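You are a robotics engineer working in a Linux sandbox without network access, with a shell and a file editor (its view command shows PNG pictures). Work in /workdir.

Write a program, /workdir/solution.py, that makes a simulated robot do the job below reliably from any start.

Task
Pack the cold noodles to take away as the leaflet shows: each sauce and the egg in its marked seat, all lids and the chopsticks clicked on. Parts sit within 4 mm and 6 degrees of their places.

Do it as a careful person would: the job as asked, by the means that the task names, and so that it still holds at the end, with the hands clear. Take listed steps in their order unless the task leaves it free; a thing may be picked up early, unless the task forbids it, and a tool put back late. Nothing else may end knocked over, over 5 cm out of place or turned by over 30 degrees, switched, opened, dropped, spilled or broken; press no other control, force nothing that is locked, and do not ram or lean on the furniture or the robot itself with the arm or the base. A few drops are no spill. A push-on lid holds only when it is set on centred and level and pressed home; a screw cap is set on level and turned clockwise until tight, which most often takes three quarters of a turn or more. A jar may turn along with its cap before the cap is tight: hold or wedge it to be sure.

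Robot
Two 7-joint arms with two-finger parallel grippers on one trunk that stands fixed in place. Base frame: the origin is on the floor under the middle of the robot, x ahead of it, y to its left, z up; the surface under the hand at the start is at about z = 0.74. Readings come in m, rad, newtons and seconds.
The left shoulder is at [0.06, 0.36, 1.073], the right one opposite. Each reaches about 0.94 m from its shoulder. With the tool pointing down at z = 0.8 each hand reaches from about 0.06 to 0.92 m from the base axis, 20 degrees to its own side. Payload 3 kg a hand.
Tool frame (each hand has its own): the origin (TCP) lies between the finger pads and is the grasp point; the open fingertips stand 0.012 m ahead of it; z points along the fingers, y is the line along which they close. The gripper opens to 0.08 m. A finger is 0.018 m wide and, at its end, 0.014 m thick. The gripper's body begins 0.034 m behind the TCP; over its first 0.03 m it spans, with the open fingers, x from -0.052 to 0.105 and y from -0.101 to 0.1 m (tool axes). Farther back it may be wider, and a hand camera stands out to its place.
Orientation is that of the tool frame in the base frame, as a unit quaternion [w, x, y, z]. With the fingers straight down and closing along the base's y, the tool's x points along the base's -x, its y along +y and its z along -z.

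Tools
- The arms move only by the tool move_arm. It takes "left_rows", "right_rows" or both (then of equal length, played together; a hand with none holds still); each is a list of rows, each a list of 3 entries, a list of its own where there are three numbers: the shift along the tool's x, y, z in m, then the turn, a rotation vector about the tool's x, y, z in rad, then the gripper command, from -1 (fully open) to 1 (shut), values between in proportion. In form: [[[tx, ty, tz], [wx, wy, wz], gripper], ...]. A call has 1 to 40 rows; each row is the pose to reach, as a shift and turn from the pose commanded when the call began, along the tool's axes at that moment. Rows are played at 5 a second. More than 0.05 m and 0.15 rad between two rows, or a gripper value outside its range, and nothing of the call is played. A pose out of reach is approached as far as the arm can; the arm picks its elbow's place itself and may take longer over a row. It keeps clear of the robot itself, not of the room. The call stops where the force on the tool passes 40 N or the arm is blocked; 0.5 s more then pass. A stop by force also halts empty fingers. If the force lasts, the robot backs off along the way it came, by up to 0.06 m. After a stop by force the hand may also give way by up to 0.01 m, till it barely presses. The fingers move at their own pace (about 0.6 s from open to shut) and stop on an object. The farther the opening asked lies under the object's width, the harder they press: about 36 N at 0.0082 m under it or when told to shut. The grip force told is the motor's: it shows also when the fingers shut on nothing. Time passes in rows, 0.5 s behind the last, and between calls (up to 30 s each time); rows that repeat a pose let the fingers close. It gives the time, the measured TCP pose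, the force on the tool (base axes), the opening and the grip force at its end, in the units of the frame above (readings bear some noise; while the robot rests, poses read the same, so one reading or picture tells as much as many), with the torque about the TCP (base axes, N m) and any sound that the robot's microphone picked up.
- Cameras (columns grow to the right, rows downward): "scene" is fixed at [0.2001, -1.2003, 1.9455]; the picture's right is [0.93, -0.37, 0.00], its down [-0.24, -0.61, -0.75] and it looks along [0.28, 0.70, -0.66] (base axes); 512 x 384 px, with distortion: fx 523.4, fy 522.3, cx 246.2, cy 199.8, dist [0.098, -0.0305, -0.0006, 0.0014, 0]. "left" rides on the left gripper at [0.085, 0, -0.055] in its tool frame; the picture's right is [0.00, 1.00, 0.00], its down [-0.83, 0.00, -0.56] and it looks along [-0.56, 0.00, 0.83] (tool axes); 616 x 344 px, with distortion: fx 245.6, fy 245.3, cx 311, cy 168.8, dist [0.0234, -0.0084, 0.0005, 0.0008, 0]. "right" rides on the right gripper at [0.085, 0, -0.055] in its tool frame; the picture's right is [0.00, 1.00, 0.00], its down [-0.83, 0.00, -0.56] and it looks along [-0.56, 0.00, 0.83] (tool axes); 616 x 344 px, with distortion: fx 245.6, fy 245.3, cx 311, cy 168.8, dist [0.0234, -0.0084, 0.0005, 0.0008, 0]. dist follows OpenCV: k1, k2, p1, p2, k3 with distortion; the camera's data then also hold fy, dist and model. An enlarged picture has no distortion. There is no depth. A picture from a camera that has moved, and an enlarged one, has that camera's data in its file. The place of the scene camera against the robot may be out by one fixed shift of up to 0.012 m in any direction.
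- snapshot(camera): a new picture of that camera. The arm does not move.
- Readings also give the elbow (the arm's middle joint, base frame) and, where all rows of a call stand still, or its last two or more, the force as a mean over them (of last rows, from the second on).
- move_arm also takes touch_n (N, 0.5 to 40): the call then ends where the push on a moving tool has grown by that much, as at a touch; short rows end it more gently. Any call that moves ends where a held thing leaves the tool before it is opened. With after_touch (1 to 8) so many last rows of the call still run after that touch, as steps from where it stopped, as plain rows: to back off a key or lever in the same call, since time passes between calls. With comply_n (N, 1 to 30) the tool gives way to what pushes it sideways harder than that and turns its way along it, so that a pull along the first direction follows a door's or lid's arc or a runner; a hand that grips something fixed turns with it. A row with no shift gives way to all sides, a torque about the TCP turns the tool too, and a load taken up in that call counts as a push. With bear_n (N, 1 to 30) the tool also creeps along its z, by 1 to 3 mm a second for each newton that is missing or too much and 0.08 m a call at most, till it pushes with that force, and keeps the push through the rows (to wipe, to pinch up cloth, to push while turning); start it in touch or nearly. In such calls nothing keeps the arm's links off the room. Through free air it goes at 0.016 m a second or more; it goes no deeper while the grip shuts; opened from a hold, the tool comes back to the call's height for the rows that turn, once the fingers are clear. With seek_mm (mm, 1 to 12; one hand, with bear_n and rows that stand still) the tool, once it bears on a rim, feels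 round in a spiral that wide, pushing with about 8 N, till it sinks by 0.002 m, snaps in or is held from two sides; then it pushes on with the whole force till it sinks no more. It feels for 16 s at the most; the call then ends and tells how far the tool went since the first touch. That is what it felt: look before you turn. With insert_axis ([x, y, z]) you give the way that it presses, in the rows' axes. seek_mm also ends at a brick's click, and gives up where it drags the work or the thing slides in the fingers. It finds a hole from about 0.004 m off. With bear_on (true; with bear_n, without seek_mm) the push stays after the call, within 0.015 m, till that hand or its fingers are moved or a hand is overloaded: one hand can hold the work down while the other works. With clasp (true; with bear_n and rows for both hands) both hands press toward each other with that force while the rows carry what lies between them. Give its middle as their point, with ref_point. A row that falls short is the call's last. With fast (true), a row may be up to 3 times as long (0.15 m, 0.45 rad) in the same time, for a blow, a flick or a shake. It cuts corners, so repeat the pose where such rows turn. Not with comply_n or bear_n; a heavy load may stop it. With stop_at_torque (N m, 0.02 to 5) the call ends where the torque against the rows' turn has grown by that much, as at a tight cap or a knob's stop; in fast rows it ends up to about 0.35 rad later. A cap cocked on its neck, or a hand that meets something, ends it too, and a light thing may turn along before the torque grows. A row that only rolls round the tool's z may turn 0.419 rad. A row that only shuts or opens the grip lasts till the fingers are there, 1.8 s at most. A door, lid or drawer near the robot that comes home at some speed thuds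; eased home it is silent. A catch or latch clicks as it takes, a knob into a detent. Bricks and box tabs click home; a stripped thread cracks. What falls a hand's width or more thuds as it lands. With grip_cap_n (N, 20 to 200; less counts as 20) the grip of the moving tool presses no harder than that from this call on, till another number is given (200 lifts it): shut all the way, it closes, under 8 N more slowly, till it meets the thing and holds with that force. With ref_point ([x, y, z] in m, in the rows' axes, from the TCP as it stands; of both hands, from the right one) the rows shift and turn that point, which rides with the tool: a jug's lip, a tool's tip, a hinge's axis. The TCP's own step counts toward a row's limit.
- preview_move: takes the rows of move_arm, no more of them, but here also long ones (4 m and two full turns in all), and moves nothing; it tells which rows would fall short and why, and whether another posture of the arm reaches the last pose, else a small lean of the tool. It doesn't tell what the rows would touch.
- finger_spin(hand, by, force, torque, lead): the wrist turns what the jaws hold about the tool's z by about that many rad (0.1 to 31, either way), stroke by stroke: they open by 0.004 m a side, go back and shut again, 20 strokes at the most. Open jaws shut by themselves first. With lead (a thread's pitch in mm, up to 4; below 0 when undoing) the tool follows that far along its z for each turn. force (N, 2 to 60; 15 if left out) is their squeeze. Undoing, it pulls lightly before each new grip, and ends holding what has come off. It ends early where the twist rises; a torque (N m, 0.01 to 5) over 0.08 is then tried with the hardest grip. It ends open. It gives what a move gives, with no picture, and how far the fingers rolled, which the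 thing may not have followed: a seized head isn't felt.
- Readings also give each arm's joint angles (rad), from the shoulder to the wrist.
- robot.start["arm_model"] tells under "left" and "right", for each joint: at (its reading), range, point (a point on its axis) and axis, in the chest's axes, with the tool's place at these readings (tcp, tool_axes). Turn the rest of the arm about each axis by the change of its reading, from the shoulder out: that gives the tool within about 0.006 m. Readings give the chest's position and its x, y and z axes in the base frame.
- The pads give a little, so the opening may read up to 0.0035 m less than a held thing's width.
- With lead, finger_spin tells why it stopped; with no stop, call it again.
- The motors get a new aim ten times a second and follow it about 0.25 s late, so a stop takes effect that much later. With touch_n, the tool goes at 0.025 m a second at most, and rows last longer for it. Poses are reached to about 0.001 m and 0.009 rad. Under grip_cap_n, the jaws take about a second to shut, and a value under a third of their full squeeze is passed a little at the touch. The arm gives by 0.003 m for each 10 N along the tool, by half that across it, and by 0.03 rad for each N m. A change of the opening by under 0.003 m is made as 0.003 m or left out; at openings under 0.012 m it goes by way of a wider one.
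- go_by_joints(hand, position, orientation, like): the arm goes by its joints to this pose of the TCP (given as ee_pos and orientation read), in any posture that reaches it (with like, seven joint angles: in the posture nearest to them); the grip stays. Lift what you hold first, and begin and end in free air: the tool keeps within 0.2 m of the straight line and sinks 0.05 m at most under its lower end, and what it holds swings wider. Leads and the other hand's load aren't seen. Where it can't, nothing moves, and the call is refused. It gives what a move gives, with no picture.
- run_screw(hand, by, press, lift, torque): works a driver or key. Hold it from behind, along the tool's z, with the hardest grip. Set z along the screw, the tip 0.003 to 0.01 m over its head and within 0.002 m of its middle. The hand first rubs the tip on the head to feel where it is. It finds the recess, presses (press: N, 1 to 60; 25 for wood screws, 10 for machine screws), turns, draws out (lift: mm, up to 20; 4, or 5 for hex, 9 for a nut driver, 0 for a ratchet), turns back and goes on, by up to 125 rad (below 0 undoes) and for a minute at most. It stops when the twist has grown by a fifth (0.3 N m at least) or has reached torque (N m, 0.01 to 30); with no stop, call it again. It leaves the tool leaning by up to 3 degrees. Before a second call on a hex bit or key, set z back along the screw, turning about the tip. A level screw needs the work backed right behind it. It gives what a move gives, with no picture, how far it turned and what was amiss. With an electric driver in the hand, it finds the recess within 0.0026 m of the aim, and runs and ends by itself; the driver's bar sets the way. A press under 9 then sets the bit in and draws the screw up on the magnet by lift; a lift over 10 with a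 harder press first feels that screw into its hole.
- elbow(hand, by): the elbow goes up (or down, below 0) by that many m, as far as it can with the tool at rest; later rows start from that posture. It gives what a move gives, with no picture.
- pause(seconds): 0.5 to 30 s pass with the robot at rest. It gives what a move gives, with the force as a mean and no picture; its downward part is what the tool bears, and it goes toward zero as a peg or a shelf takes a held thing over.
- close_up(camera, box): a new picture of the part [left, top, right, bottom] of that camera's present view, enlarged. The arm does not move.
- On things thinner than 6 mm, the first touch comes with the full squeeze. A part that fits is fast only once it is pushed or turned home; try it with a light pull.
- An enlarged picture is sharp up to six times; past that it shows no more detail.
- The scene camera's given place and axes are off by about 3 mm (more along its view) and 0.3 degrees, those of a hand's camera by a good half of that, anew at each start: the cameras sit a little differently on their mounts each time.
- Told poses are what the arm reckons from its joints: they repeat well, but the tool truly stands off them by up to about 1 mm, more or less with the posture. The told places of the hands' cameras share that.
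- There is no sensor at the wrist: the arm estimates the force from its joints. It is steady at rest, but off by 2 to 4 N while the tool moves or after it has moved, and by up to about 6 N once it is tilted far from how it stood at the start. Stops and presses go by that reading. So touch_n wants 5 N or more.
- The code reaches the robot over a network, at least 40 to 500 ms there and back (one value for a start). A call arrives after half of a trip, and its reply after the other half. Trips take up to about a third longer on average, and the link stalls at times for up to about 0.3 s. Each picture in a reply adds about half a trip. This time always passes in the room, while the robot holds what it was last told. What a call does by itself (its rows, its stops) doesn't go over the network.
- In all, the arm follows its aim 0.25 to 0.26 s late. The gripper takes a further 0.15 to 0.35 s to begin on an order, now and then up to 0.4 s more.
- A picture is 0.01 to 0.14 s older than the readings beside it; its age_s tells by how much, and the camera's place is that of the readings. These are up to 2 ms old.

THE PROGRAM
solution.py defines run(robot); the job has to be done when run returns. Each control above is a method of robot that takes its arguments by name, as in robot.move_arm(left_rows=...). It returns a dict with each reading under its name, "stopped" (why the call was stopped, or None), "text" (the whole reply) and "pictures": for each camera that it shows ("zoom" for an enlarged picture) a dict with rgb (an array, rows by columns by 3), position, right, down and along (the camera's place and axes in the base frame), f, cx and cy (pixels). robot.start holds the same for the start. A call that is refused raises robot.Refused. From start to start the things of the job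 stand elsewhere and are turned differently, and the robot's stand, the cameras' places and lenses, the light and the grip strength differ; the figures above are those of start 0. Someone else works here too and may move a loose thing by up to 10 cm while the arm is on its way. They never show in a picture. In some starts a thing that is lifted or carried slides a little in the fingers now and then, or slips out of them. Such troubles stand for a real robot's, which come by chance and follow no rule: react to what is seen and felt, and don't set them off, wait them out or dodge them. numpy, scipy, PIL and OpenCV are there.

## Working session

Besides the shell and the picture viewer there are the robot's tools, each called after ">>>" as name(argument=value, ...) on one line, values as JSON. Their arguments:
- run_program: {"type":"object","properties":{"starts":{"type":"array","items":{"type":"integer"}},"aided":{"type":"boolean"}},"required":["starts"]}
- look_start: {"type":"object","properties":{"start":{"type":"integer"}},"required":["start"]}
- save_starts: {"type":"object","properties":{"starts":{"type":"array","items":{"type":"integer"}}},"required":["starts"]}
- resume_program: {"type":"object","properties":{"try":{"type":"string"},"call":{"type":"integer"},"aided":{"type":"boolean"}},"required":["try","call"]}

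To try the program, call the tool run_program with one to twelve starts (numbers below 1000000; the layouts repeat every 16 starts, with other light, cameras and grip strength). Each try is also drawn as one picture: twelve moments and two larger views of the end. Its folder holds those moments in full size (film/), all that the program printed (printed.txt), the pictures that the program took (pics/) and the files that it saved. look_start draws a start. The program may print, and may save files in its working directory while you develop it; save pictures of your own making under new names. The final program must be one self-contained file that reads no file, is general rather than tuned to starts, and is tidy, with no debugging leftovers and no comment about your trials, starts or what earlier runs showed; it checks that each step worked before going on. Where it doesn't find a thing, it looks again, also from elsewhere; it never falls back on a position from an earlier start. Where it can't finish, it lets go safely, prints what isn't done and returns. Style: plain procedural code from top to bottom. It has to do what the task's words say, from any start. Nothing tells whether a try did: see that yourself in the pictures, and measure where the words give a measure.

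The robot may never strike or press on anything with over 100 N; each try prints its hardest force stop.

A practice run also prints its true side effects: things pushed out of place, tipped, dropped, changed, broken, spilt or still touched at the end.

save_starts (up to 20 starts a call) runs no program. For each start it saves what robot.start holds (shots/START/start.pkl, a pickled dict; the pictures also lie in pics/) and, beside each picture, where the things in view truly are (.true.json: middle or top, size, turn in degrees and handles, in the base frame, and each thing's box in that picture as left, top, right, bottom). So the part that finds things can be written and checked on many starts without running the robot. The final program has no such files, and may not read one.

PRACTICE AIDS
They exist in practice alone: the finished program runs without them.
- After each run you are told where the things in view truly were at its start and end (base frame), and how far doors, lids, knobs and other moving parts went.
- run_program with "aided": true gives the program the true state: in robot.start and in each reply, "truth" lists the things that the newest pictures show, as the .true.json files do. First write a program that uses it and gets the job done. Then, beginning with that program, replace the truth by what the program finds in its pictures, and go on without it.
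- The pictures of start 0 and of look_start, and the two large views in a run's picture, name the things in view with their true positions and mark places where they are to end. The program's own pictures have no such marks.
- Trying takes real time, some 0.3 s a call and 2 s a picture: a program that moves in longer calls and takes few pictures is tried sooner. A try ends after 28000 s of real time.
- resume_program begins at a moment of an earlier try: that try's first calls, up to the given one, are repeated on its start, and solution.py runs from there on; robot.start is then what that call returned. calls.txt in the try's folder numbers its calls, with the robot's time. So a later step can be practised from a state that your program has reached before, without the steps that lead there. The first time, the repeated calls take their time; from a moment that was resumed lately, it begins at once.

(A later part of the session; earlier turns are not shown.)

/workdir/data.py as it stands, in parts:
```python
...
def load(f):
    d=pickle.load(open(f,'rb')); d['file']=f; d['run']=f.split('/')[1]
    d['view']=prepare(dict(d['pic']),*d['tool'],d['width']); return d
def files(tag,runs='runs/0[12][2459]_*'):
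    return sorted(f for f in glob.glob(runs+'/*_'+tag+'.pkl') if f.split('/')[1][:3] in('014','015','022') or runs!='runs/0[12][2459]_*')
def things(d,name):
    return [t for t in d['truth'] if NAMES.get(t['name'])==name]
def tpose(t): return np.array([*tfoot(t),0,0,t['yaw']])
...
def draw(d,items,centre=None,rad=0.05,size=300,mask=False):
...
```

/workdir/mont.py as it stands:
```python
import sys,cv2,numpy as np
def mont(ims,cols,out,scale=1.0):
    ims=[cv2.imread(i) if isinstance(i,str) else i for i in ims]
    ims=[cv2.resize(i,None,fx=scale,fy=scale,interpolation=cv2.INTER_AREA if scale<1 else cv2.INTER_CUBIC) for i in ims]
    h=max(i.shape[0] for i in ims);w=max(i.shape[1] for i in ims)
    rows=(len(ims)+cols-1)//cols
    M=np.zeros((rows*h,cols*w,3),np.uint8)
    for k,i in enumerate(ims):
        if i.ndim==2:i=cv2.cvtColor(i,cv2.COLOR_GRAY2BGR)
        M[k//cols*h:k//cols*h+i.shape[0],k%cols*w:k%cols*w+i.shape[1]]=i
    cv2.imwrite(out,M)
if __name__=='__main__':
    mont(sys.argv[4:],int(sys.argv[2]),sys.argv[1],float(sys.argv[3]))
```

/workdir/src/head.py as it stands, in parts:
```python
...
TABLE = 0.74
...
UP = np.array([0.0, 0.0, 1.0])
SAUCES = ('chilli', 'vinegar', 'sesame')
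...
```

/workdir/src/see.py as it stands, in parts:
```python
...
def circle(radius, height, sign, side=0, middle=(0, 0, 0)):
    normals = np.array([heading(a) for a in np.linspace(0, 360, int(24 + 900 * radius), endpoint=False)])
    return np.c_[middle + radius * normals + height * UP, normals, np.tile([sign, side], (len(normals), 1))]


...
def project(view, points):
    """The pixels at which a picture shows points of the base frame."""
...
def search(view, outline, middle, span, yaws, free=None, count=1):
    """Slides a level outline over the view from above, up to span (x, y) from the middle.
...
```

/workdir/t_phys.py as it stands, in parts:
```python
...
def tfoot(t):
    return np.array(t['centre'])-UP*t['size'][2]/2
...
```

```bash
cd /workdir && ls runs | head -80 && ls runs/022_start6 && cat > m1.py <<'E'
from data import *
import sys
fs=sorted(glob.glob(sys.argv[1]))
ims=[draw(load(f),[]) for f in fs]
mont(ims,int(sys.argv[2]),'v/a.png',float(sys.argv[3]))
E
python m1.py 'runs/022_start6/00[1-4]*.pkl' 2 1.3
```

```text
002_start1
003_start0
004_start0
005_start0
006_start0
007_start0
008_start0
009_start0
010_start0
011_start0
012_start0
013_start0
014_start3
015_start1
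015_start12
015_start2
015_start4
015_start5
015_start8
016_start8
017_start5
018_start5
019_start4
020_start1
021_start5
022_start10
022_start11
022_start13
022_start14
022_start15
022_start16
022_start19
022_start6
022_start7
022_start9
001_survey0.pkl
002_survey1.pkl
003_survey0.pkl
004_survey1.pkl
005_hover_insert.pkl
006_hover_insert.pkl
007_near_insert.pkl
008_held_insert.pkl
009_put_insert.pkl
010_hover_chilli.pkl
011_near_chilli.pkl
012_held_chilli.pkl
013_put_chilli.pkl
014_hover_vinegar.pkl
015_near_vinegar.pkl
016_held_vinegar.pkl
017_put_vinegar.pkl
018_hover_sesame.pkl
019_near_sesame.pkl
020_held_sesame.pkl
021_put_sesame.pkl
022_hover_lid1.pkl
023_near_lid1.pkl
024_held_lid1.pkl
025_put_lid1.pkl
026_prepress_lid1.pkl
027_hover_lid2.pkl
028_near_lid2.pkl
029_held_lid2.pkl
030_put_lid2.pkl
031_prepress_lid2.pkl
032_hover_lid3.pkl
033_near_lid3.pkl
034_held_lid3.pkl
035_put_lid3.pkl
036_prepress_lid3.pkl
037_hover_egg.pkl
038_near_egg.pkl
039_held_egg.pkl
040_put_egg.pkl
041_hover_dome.pkl
042_near_dome.pkl
043_held_dome.pkl
044_put_dome.pkl
045_prepress_dome.pkl
046_pressed_dome.pkl
calls.txt
film
film.png
log.txt
pics
printed.txt
solution.py
```

View /workdir/v/a.png

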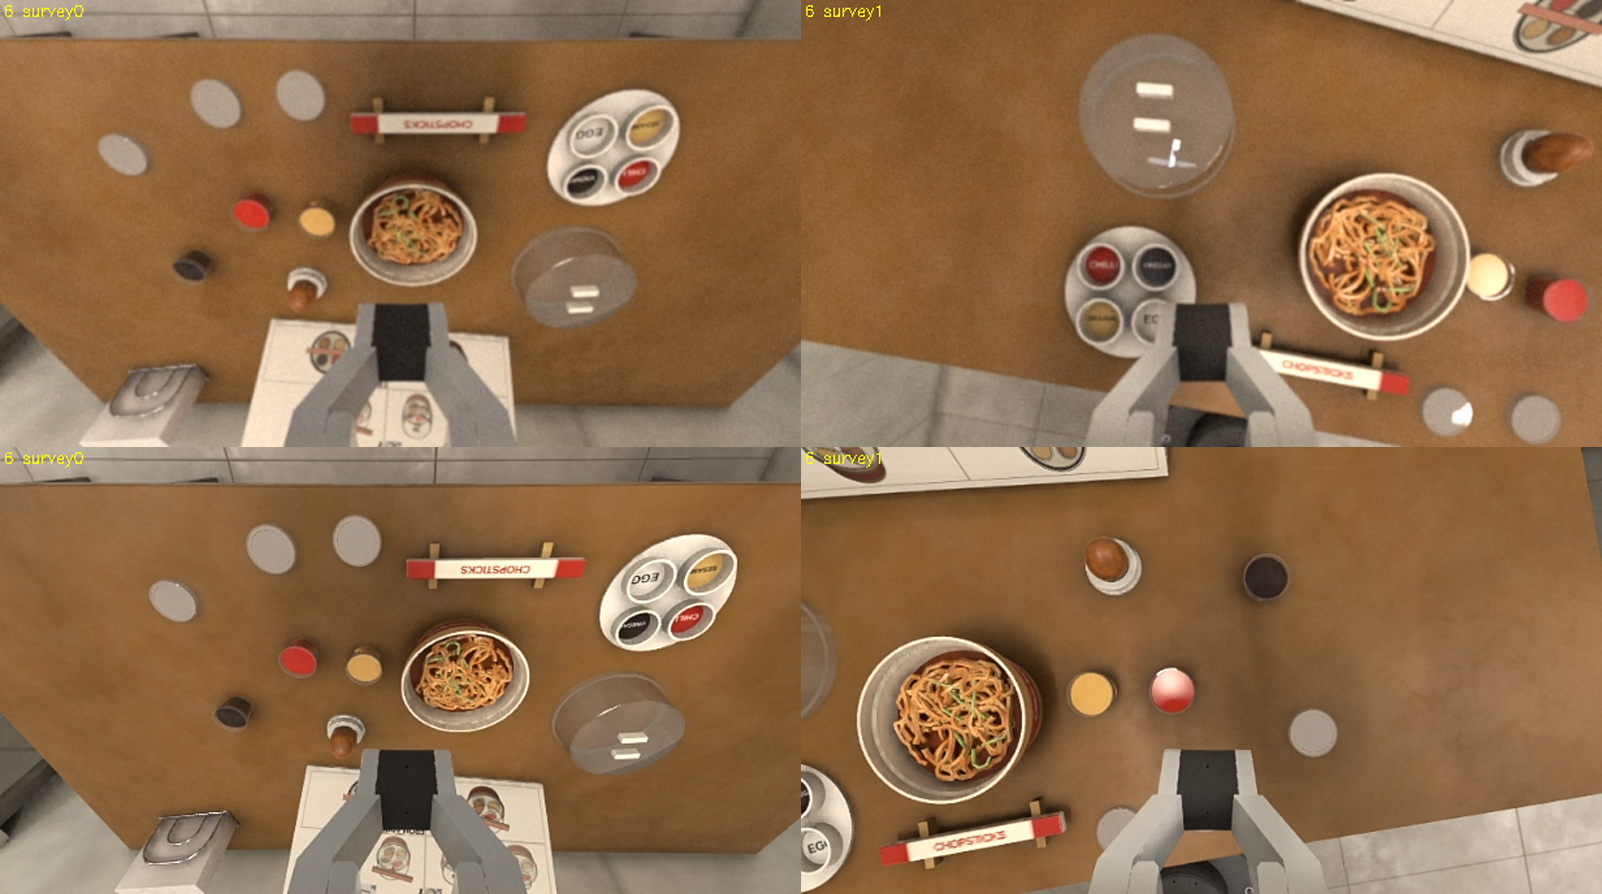

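```bash
cd /workdir && cat > e4.py <<'E'
from data import *
import time
np.set_printoptions(suppress=True,linewidth=200)
OUTLINES['cup']=circle(0.0216,0.024,0)
OUTLINES['lid']=circle(0.0255,0.0085,0)
fs=files('survey0')
print(len(fs)); d=load(fs[0]); print(d['truth'][:3])
for kind,names,z,yaws,count in (('bowl',['bowl'],0,[0],3),('insert',['insert'],0,np.arange(0,90,5),3),('dome',['dome'],0,np.arange(0,180,10),3),('pack',['pack'],.012,np.arange(0,180,3),3),('cup',SAUCES,0,[0],14),('lid',['lid'],0,[0],14),('stand',['stand'],0,[0],14)):
    R=[];t0=time.time()
    for f in fs[::2][:8]+fs[1::2][8:16]:
        d=load(f)
        c=search(d['view'],OUTLINES[kind],np.array([.76,0,TABLE+z]),(.22,.42),yaws,count=count)
        for n in names:
            for t in things(d,n):
                e=[np.linalg.norm((p[:3]-tfoot(t))[:2]) for s,p in c]; k=int(np.argmin(e))
                R.append((k,e[k]*1000,c[k][0],max([s for s,p in c if all(np.linalg.norm((p[:3]-tfoot(u))[:2])>.01 for m in names for u in things(d,m))]+[0])))
    R=np.array(R); print(kind,'t %.2f'%((time.time()-t0)/16),'rank max',R[:,0].max(),'err max %.1f'%R[:,1].max(),'score min %.2f mean %.2f'%(R[:,2].min(),R[:,2].mean()),'false max %.2f'%R[:,3].max())
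E
python e4.py
```

```text
34
[{'name': 'takeaway bowl', 'centre': [0.793, 0.04, 0.771], 'size': [0.152, 0.152, 0.062], 'yaw': -92.0, 'tilt': 0, 'foot_top_z': [0.74, 0.802]}, {'name': 'sauce insert', 'centre': [0.64, 0.279, 0.748], 'size': [0.144, 0.144, 0.016], 'yaw': -98.0, 'tilt': 0, 'foot_top_z': [0.74, 0.756]}, {'name': 'chilli oil cup', 'centre': [0.827, -0.165, 0.755], 'size': [0.047, 0.047, 0.03], 'yaw': -112.0, 'tilt': 0, 'foot_top_z': [0.74, 0.77]}]
bowl t 0.06 rank max 0.0 err max 7.2 score min 0.95 mean 0.97 false max 0.79
insert t 0.88 rank max 0.0 err max 6.8 score min 0.88 mean 0.92 false max 0.62
dome t 0.35 rank max 1.0 err max 10.1 score min 0.60 mean 0.76 false max 0.69
pack t 0.85 rank max 0.0 err max 4.9 score min 0.85 mean 0.88 false max 0.84
cup t 0.03 rank max 9.0 err max 6.5 score min 0.77 mean 0.91 false max 0.98
lid t 0.03 rank max 4.0 err max 6.6 score min 0.89 mean 0.97 false max 0.97
stand t 0.06 rank max 11.0 err max 5.2 score min 0.49 mean 0.52 false max 0.88
```

```bash
cd /workdir && cat > e5.py <<'E'
from data import *
np.set_printoptions(suppress=True,linewidth=200)
OUTLINES['cup']=circle(0.0216,0.024,0)
OUTLINES['lid']=circle(0.0255,0.0085,0)
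for f in files('survey0'):
    d=load(f); E=[]
    for kind,names,yaws in (('bowl',['bowl'],[0]),('insert',['insert'],0),('dome',['dome'],0),('cup',SAUCES,[0]),('lid',['lid'],[0])):
        for n in names:
            for t in things(d,n):
                p0=tpose(t)
                s,p=search(d['view'],OUTLINES[kind],p0[:3],(.012,.012),[p0[5]])[0]
                p,q=fit(d['view'],kind,p,(.003,.003,1e-6,1e-3,1e-3,3))
                E.append((p-p0)[:2]*1000)
    E=np.array(E); print(d['run'],d['hand'],d['pic'].get('age_s'),E.mean(0).round(1),E[:,0].round(0),E[:,1].round(0))
E
python e5.py
```

```text
014_start3 left 0.048 [-0.3  1.8] [ 1.  1. -2. -1. -1. -1. -0. -0. -0.] [ 0. -0. -2.  3.  3.  2.  2.  3.  5.]
014_start3 right 0.029 [-1.1 -0.4] [-1. -3. -2. -1.  0.  1. -2. -1. -1.] [ 1.  3.  3. -2. -2. -0. -1. -2. -3.]
015_start1 left 0.018 [-0.8 -1.5] [-1. -0. -2. -1. -1. -1. -1. -1. -1.] [-1. -3. -4. -1. -1. -1. -1. -1. -1.]
015_start1 right 0.032 [-2.2  0.8] [-2. -1. -3. -3. -3. -2. -1. -1. -2.] [-0. -2. -3.  2.  4.  1.  1.  2.  3.]
015_start12 left 0.112 [ 0.1 -1.8] [-1.  1. -2. -0.  1.  1.  1.  0.  0.] [-2. -4. -5. -1. -1. -1. -1. -0. -0.]
015_start12 right 0.096 [ 0.6 -0.9] [ 2. -0.  0.  1.  1.  2. -0. -0.  1.] [ 2. -1.  1. -1. -2. -2. -2. -1. -2.]
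015_start2 left 0.045 [-0.2  0.5] [ 0.  1.  0.  0. -2.  0. -0. -0. -2.] [ 1. -0. -1.  0.  1. -0.  1.  1.  2.]
015_start2 right 0.013 [-1.8 -0.7] [-3. -2. -8. -1.  2. -2. -1. -0. -1.] [-2. -5. -4.  1. -2.  0.  0.  1.  3.]
015_start4 left 0.039 [ 1.1 -1. ] [-1. -0. -0.  2.  3.  3.  1.  1.  1.] [ 0. -0. -1. -1. -3. -1. -0. -2. -2.]
015_start4 right 0.036 [-1.7 -3.9] [-2. -1.  0. -2. -1. -1. -2. -3. -3.] [-4. -2. -3. -4. -6. -4. -3. -5. -5.]
015_start5 left 0.027 [-3.5 -0.9] [-3. -1.  1. -4. -5. -4. -5. -6. -6.] [-1.  1. -1. -2. -2. -2. -1. -1. -0.]
015_start5 right 0.05 [ 0.4 -0.5] [ 0. -1. -1.  1.  1.  1.  0.  0.  1.] [ 1. -2. -1. -0.  0. -1. -1. -1. -0.]
015_start8 left 0.034 [-4.2 -2.2] [-5. -4. -5. -4. -4. -4. -4. -4. -4.] [-2. -3. -4. -2. -3. -2. -1. -1. -1.]
015_start8 right 0.043 [ 2.4 -1.6] [2. 3. 4. 3. 2. 3. 2. 2. 1.] [-2. -1. -2. -2. -2. -2. -1. -1. -1.]
022_start10 left 0.102 [ 0.1 -0.9] [-1.  1. -3.  1.  1.  1.  0. -0.  1.] [-1. -2. -3. -1. -1.  0.  0. -0. -0.]
022_start10 right 0.104 [-0.3  3.3] [-2. -2. -1.  1.  4.  1. -1. -1. -0.] [ 4.  5.  6.  3. -1.  4.  4.  3.  2.]
022_start11 left 0.031 [-3.   3.8] [-3. -3. -4. -2. -4. -2. -3. -3. -3.] [5. 4. 3. 4. 5. 4. 4. 4. 3.]
022_start11 right 0.022 [-2.4  0.4] [-2. -3. -3. -2. -3. -1. -3. -3. -3.] [ 2.  2.  1. -0.  0. -0.  0. -0. -1.]
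022_start13 left 0.101 [-0.7 -0.9] [-2. -0. -4. -0. -0.  0. -0.  0. -0.] [-1. -2. -4. -0.  0. -0.  0. -0. -0.]
022_start13 right 0.106 [1.4 1.5] [1. 2. 3. 1. 1. 3. 1. 1. 0.] [2. 3. 3. 0. 1. 1. 2. 1. 1.]
022_start14 left 0.03 [-1.6 -0.7] [-1. -0. -2. -2. -4. -1. -1. -1. -2.] [-2. -4. -5.  1.  2.  0.  0.  0.  2.]
022_start14 right 0.049 [-1.2 -0.5] [-2. -1. -1. -1. -1. -0. -2. -1. -2.] [-1.  0. -0. -0. -1. -0. -0. -1. -1.]
022_start15 left 0.034 [ 0.5 -1.1] [ 0.  2.  0.  0. -0.  1.  1.  1. -1.] [-2. -2. -4. -0. -1. -1. -0. -0.  1.]
022_start15 right 0.028 [ 1.7 -1.7] [1. 2. 1. 1. 6. 1. 1. 2. 0.] [-2. -2. -4. -1. -5. -1. -0. -0. -0.]
022_start16 left 0.032 [-1.2  2.3] [-2. -2. -4. -2. -1. -1. -0.  0.  0.] [ 2.  0. -3.  4.  4.  3.  3.  3.  4.]
022_start16 right 0.047 [-3.2 -3.9] [-3. -3. -5. -4. -3. -3. -3. -3. -3.] [-4. -5. -9. -3. -2. -4. -3. -3. -3.]
022_start19 left 0.043 [-1.7 -1.2] [-2. -3. -1. -0. -1. -1. -3. -2. -2.] [-0.  2.  2. -2. -3. -2. -2. -3. -4.]
022_start19 right 0.056 [-0.7  3.3] [-1. -1. -2. -1. -1. -0. -1. -0.  0.] [3. 3. 2. 4. 4. 4. 3. 4. 4.]
022_start6 left 0.046 [-1.4 -1.3] [-2. -0. -3. -2. -3. -1. -0. -0. -2.] [-2. -5. -6. -0.  2. -1. -1.  0.  2.]
022_start6 right 0.032 [-2.6  1.8] [-3. -3. -3. -2. -3. -2. -2. -2. -3.] [ 1.  1. -0.  2.  3.  2.  2.  2.  3.]
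022_start7 left 0.028 [-0.3 -0.1] [-1.  0. -1. -0. -1.  1. -0. -1. -1.] [ 0. -1. -1.  0. -1.  0.  0.  1. -0.]
022_start7 right 0.041 [-1.9  0.1] [-2. -4. -4. -1. -0. -1. -2. -2. -1.] [ 1.  1.  1.  0. -1.  0. -0. -1. -1.]
022_start9 left 0.043 [-1.3 -2.7] [-2. -1. -1. -1. -1. -1. -2. -2. -2.] [-1. -2. -4. -3. -4. -2. -2. -2. -4.]
022_start9 right 0.019 [-0.8 -2.3] [-1. -0. -2. -1. -0. -1. -1. -1. -1.] [-2. -3. -5. -2. -3. -2. -2. -2. -2.]
```

```bash
cd /workdir && cat > e6.py <<'E'
from data import *
from scipy.optimize import least_squares
np.set_printoptions(suppress=True,linewidth=200)
OUTLINES['cup']=circle(0.0216,0.024,0)
OUTLINES['lid']=circle(0.0255,0.0085,0)
H={'bowl':.062,'insert':.012,'cup':.024,'lid':.0085}
def corrected(v,x,axes):
    w=dict(v); R=Rotation.from_rotvec(axes@x[3:6],degrees=True)
    w['position']=v['position']+axes@x[:3]/1000
    for k in('right','down','along'): w[k]=R.apply(v[k])
    w['f']=v['f']*(1+x[6]/100); w['fy']=v['fy']*(1+x[6]/100); return w
out={}
for run in sorted(set(f.split('/')[1] for f in files('survey0'))):
    obs={'left':[],'right':[]}
    for f in sorted(glob.glob('runs/%s/*.pkl'%run)):
        if not any(k in f for k in('survey','hover','near','put_insert','put_chilli')): continue
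        d=load(f); v=d['view']
        for kind,names in (('bowl',['bowl']),('insert',['insert']),('cup',SAUCES),('lid',['lid'])):
            for n in names:
                for t in things(d,n):
                    p0=tpose(t)
                    if t['tilt']>2 or p0[2]>.745 or 'hover' in f and n in f: continue
                    px=project(v,p0[:3]+H[kind]*UP)
                    if not(40<px[0]<576 and 30<px[1]<310): continue
                    s,p=search(v,OUTLINES[kind],p0[:3],(.008,.008),[p0[5]])[0]
                    p,q=fit(v,kind,p,(.003,.003,.003,1e-3,1e-3,3))
                    if q>.75: obs[d['hand']].append((v,p0[:3]+H[kind]*UP,project(v,p[:3]+H[kind]*UP),np.array([v['right'],v['down'],v['along']]).T))
    for h,O in obs.items():
        def res(x): return np.concatenate([(project(corrected(v,x,A),P)-px)*((P-v['position'])@v['along'])/245*1000 for v,P,px,A in O]+[x[6:]*0.3])
        r=least_squares(res,np.zeros(7),loss='soft_l1',f_scale=.7)
        print(run,h,len(O),r.x.round(2),'rms %.2f -> %.2f'%(res(np.zeros(7)).std(),np.median(np.abs(r.fun))*1.48),flush=True)
        out[run,h]=r.x
pickle.dump(out,open('v/cal.pkl','wb'))
X=np.array(list(out.values())); print(X.mean(0).round(2),X.std(0).round(2))
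E
time python e6.py
```

```text
014_start3 left 12 [ 0.78  3.4   0.13  0.46  0.08 -0.08 -1.48] rms 2.57 -> 0.47
014_start3 right 12 [-4.1  -3.17 -3.92 -0.51  0.52  0.12  2.55] rms 1.63 -> 0.86
015_start1 left 12 [-0.41  0.56  3.32  0.02  0.18 -0.02 -0.93] rms 0.64 -> 0.34
015_start1 right 17 [ 1.56  3.46 -1.86  0.18 -0.21 -0.18 -0.24] rms 1.88 -> 0.65
015_start12 left 13 [ 1.6   2.81  0.33  0.4   0.1   0.03 -0.82] rms 1.66 -> 0.36
015_start12 right 14 [-0.84 -5.93 -5.68 -0.7  -0.02  0.04  2.44] rms 1.54 -> 0.90
015_start2 left 14 [-0.61  1.89  0.25  0.27  0.13 -0.18 -0.35] rms 0.78 -> 0.36
015_start2 right 13 [-2.64 -3.78 -9.14 -0.75  0.3   0.11  1.42] rms 1.78 -> 0.61
015_start4 left 15 [ 1.01  0.9   2.96  0.24 -0.02  0.16 -0.64] rms 1.13 -> 0.45
015_start4 right 15 [-2.02  0.79  2.36 -0.1   0.58 -0.1   0.32] rms 1.96 -> 0.94
015_start5 left 13 [ 0.96 -1.06  4.47 -0.39 -0.02 -0.51 -0.14] rms 2.37 -> 0.52
015_start5 right 11 [ 0.37  5.47 -0.96  0.67 -0.01  0.35  0.01] rms 0.97 -> 0.36
015_start8 left 13 [ 0.72  1.85  5.35 -0.15  0.07 -0.08 -0.62] rms 1.69 -> 0.41
015_start8 right 23 [-0.76  0.91 -0.59  0.3   0.22 -0.   -0.17] rms 1.44 -> 0.96
022_start10 left 20 [ 1.01  0.17  1.7   0.02  0.09  0.03 -1.15] rms 1.17 -> 0.51
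022_start10 right 14 [-3.48 -0.26  5.17  0.01 -0.06  0.09 -0.6 ] rms 2.15 -> 0.67
022_start11 left 16 [ 0.1  -2.06  0.34 -0.45 -0.35 -0.41  0.21] rms 2.08 -> 0.48
022_start11 right 13 [ 2.88  4.05 10.73  0.34 -0.35 -0.1  -2.09] rms 1.55 -> 0.72
022_start13 left 16 [-2.1   4.5   7.84  0.4   0.29  0.41 -2.39] rms 2.08 -> 0.72
022_start13 right 20 [-1.92 -0.77  1.87  0.14  0.04 -0.23 -0.12] rms 0.78 -> 0.48
022_start14 left 18 [-1.4   3.7  -0.8   0.25  0.22  0.04 -0.34] rms 1.87 -> 0.54
022_start14 right 21 [ 0.92  0.1   1.99 -0.12 -0.03 -0.04 -0.11] rms 0.90 -> 0.69
022_start15 left 17 [-1.08  1.36 -3.1   0.2   0.22 -0.    0.3 ] rms 1.23 -> 0.46
022_start15 right 25 [ 0.4  -3.38 -2.51 -0.17  0.22 -0.22  0.35] rms 2.40 -> 1.04
022_start16 left 18 [ 0.27  2.65 -1.29  0.24 -0.14 -0.03 -0.64] rms 2.03 -> 0.34
022_start16 right 21 [-0.54  0.03 -1.17 -0.28  0.29 -0.03  0.82] rms 1.43 -> 0.92
022_start19 left 15 [ 0.51  1.85  4.79  0.03 -0.02  0.16 -0.06] rms 2.39 -> 0.25
022_start19 right 24 [-0.29 -2.15 -1.06 -0.3  -0.3  -0.1   0.05] rms 1.35 -> 0.83
022_start6 left 10 [ 0.59 -1.45 -4.2  -0.39 -0.05  0.03  0.8 ] rms 0.91 -> 0.35
022_start6 right 25 [ 0.09  0.85  0.07 -0.11 -0.2  -0.17  0.07] rms 1.53 -> 0.58
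022_start7 left 16 [-0.52  1.31  0.24  0.14  0.11 -0.07 -0.22] rms 0.61 -> 0.48
022_start7 right 18 [-2.43 -0.08  1.51 -0.22  0.16  0.25  0.42] rms 1.82 -> 0.61
022_start9 left 18 [-0.04  1.68  2.11  0.13  0.27 -0.06 -0.02] rms 1.20 -> 0.29
022_start9 right 22 [-0.92  1.93  0.79  0.16  0.3  -0.01 -0.29] rms 0.87 -> 0.42
[-0.36  0.65  0.65 -0.    0.08 -0.02 -0.11] [1.49 2.5  3.75 0.33 0.22 0.18 0.99]
real	0m10.021s
user	0m9.694s
sys	0m0.373s
```

```bash
cd /workdir && cat > m2.py <<'E'
from data import *
ims=[]
for s,h in ((0,'left'),(3,'right'),(7,'left')):
    st=pickle.load(open('shots/%d/start.pkl'%s,'rb')); p=st['pictures'][h]
    print(st[h+'_grip_width'],p['f'],p['cx'],p['cy'])
    im=p['rgb'][:,:,::-1]
    ims.append(cv2.resize(im[200:344,110:510],None,fx=4,fy=4,interpolation=cv2.INTER_CUBIC))
mont(ims,1,'v/a.png')
E
python m2.py
```

```text
0.0801 245.6 311.0 168.8
0.08 245.6 311.0 168.8
0.0799 245.6 311.0 168.8
```

View /workdir/v/a.png

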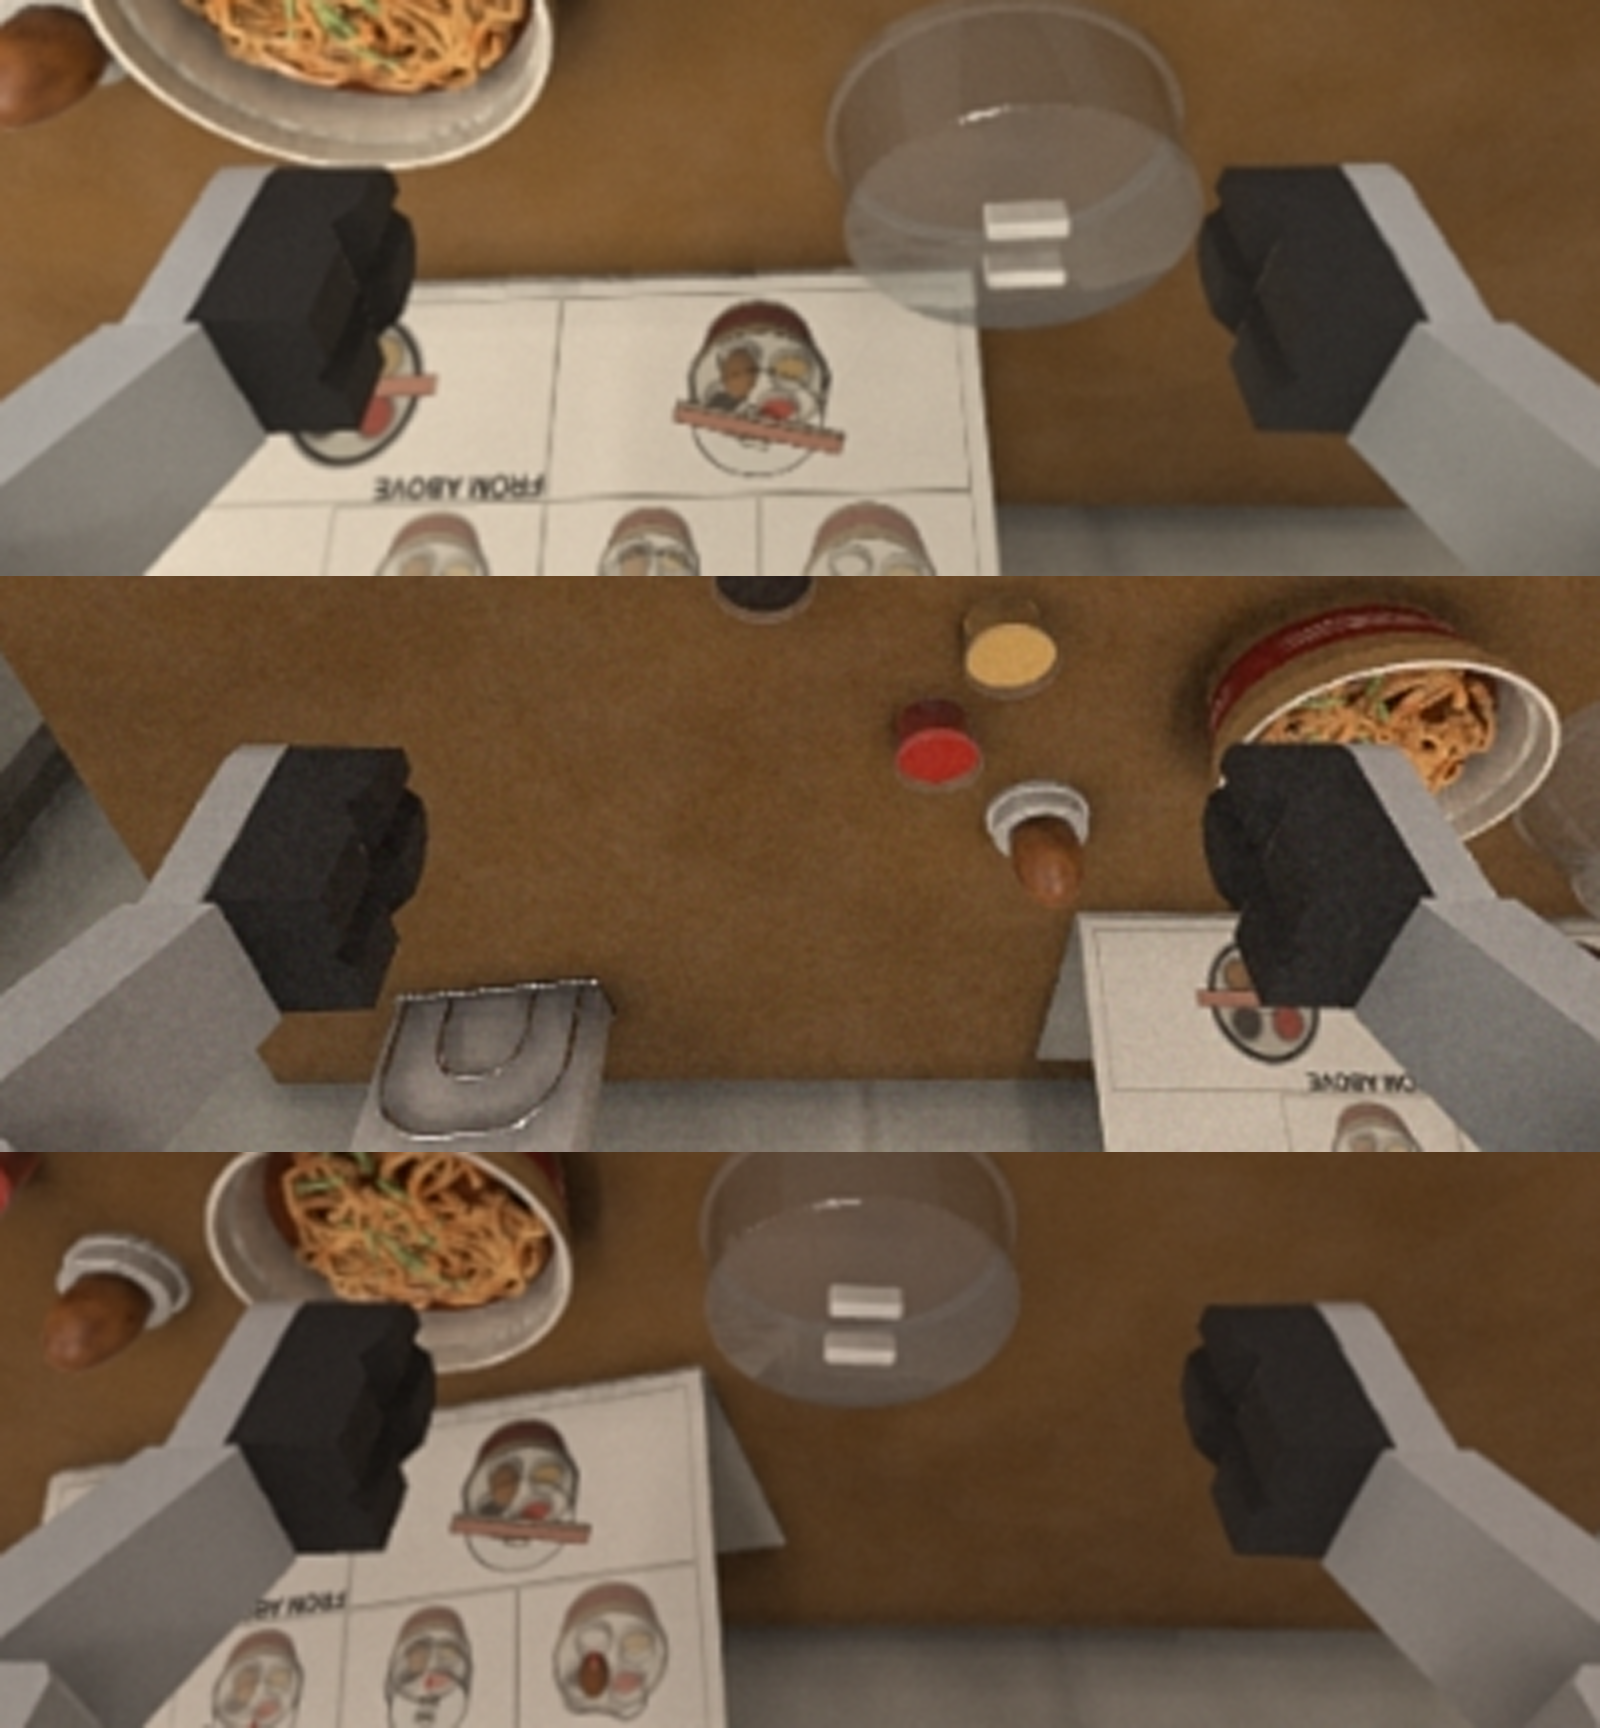

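```bash
cd /workdir && cat > e7.py <<'E'
from data import *
np.set_printoptions(suppress=True,linewidth=200)
def toolview(pic,p,axes):
    v=dict(pic); v['position']=axes.T@(pic['position']-p)
    for k in('right','down','along'): v[k]=axes.T@np.array(pic[k])
    v['image']=cv2.GaussianBlur(pic['rgb'].astype(np.float32),(0,0),.8); return v
def ray(v,px):
    K=np.array([[v['f'],0,v['cx']],[0,v['fy'],v['cy']],[0,0,1]]); u=cv2.undistortPoints(np.array(px,float).reshape(-1,1,2),K,np.array(v['dist'],float))[:,0]
    return u[:,:1]*v['right']+u[:,1:]*v['down']+v['along']
def line(v,a,b):
    # strongest dark->bright edge outward along rows
    out=[]; s=np.sign(a[0]-v['cx'])
    for y in range(int(a[1]),int(b[1])):
        x0=a[0]+(b[0]-a[0])*(y-a[1])/(b[1]-a[1]); xs=np.arange(int(x0)-9,int(x0)+10)
        g=s*np.gradient(v['image'][y].sum(1))[xs]; k=np.clip(g.argmax(),1,len(g)-2)
        out.append((xs[k]+.5*(g[k+1]-g[k-1])/(2*g[k]-g[k-1]-g[k+1]),y))
    out=np.array(out); c=np.polyfit(out[:,1],out[:,0],1); return c
R=[]
for s in range(16):
    st=pickle.load(open('shots/%d/start.pkl'%s,'rb'))
    for h in('left','right'):
        w,x,y,z=st[h+'_orientation']; v=toolview(st['pictures'][h],np.array(st[h+'_ee_pos']),Rotation.from_quat([x,y,z,w]).as_matrix())
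        row=[]
        for sg in(-1,1):
            X=lambda x:311+sg*(311-x)
            up=line(v,(X(177),248),(X(162),273)); lo=line(v,(X(163),286),(X(174),302))
            yv=(lo[1]-up[1])/(up[0]-lo[0]); row+=[np.polyval(up,yv),yv,up[0],lo[0]]
        R.append(row)
R=np.array(R); print(R.mean(0).round(3),R.std(0).round(3)); print(v['position'],v['along'])
m=R.mean(0)
print('half span sd',((R[:,4]-R[:,0])/2).std(),'mid sd',((R[:,4]+R[:,0])/2).std(),'dy sd',(R[:,1]-R[:,5]).std())
for k in(0,4):
    P=[(m[k],m[k+1]),(m[k]-30*m[k+2],m[k+1]-30),(m[k]+20*m[k+3],m[k+1]+20)]
    r=ray(v,P)
    for X in(.0085,.009):
        a=v['position']+r[:2]*((X-v['position'][0])/r[:2,:1]); b=v['position']+r[2]*(a[0,2]-v['position'][2])/r[2,2]
        print(X,(a*1000).round(2).tolist(),(b*1000).round(2))
E
python e7.py
```

```text
[163.294 274.338  -0.519   0.882 460.726 278.104   0.583  -1.033] [ 9.721 22.429  0.102  0.544  4.378  7.962  0.281  1.101]
[ 0.0858  0.     -0.0558] [-0.5618  0.0008  0.8273]
half span sd 5.723547823717644 mid sd 4.9067110903344595 dy sd 24.764743381466474
0.0085 [[8.5, -50.37, -6.02], [8.5, -50.66, 6.47]] [ -4.08 -48.06  -6.02]
0.009 [[9.0, -50.04, -6.34], [9.0, -50.34, 6.07]] [ -3.5  -47.74  -6.34]
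0.0085 [[8.5, 50.3, -7.43], [8.5, 49.92, 4.68]] [-4.1  47.05 -7.43]
0.009 [[9.0, 49.98, -7.74], [9.0, 49.59, 4.29]] [-3.52 46.74 -7.74]
```

```bash
cd /workdir && cat > m2.py <<'E'
from data import *
np.set_printoptions(suppress=True,linewidth=200)
acc=[]
for s in range(16):
    st=pickle.load(open('shots/%d/start.pkl'%s,'rb'))
    for h in('left','right'):
        w,x,y,z=st[h+'_orientation']; A=Rotation.from_quat([x,y,z,w]).as_matrix(); p=st['pictures'][h]
        if s<4: print((A.T@(p['position']-np.array(st[h+'_ee_pos']))).round(4),(A.T@p['along']).round(4),(A.T@p['right']).round(4),p['f'],p['dist'])
        g=p['rgb'].astype(np.float32).mean(2); acc.append(g/np.median(g[305:325,130:150]))
a=np.median(acc,0); im=np.clip(a*150,0,255).astype(np.uint8)
cv2.imwrite('v/a.png',cv2.resize(im[220:344,110:510],None,fx=4,fy=4,interpolation=cv2.INTER_CUBIC))
E
python m2.py
```

```text
[ 0.0859  0.0006 -0.0546] [-0.5617  0.0001  0.8274] [-0.001   1.     -0.0008] 245.6 [ 0.0234 -0.0084  0.0005  0.0008  0.    ]
[ 0.0844 -0.0003 -0.0554] [-0.5622  0.0005  0.8269] [-0.0008  1.     -0.0012] 245.6 [ 0.0234 -0.0084  0.0005  0.0008  0.    ]
[ 0.0858 -0.0006 -0.0545] [-0.5632 -0.0001  0.8263] [-0.0002  1.      0.    ] 245.6 [ 0.0234 -0.0084  0.0005  0.0008  0.    ]
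[ 0.0849  0.0004 -0.0555] [-0.5632  0.0002  0.8263] [-0.0009  1.     -0.0008] 245.6 [ 0.0234 -0.0084  0.0005  0.0008  0.    ]
[ 0.084   0.0004 -0.0547] [-0.5621  0.0006  0.8271] [ 0.0004  1.     -0.0003] 245.6 [ 0.0234 -0.0084  0.0005  0.0008  0.    ]
[ 0.0858 -0.0003 -0.0556] [-0.5631  0.0008  0.8265] [ 0.0008  1.     -0.0004] 245.6 [ 0.0234 -0.0084  0.0005  0.0008  0.    ]
[ 0.085   0.0008 -0.0549] [-0.563   0.0004  0.8264] [-0.0011  1.     -0.0012] 245.6 [ 0.0234 -0.0084  0.0005  0.0008  0.    ]
[ 0.0852 -0.0003 -0.0554] [-0.5639  0.0015  0.8259] [ 0.0009  1.     -0.0012] 245.6 [ 0.0234 -0.0084  0.0005  0.0008  0.    ]
```

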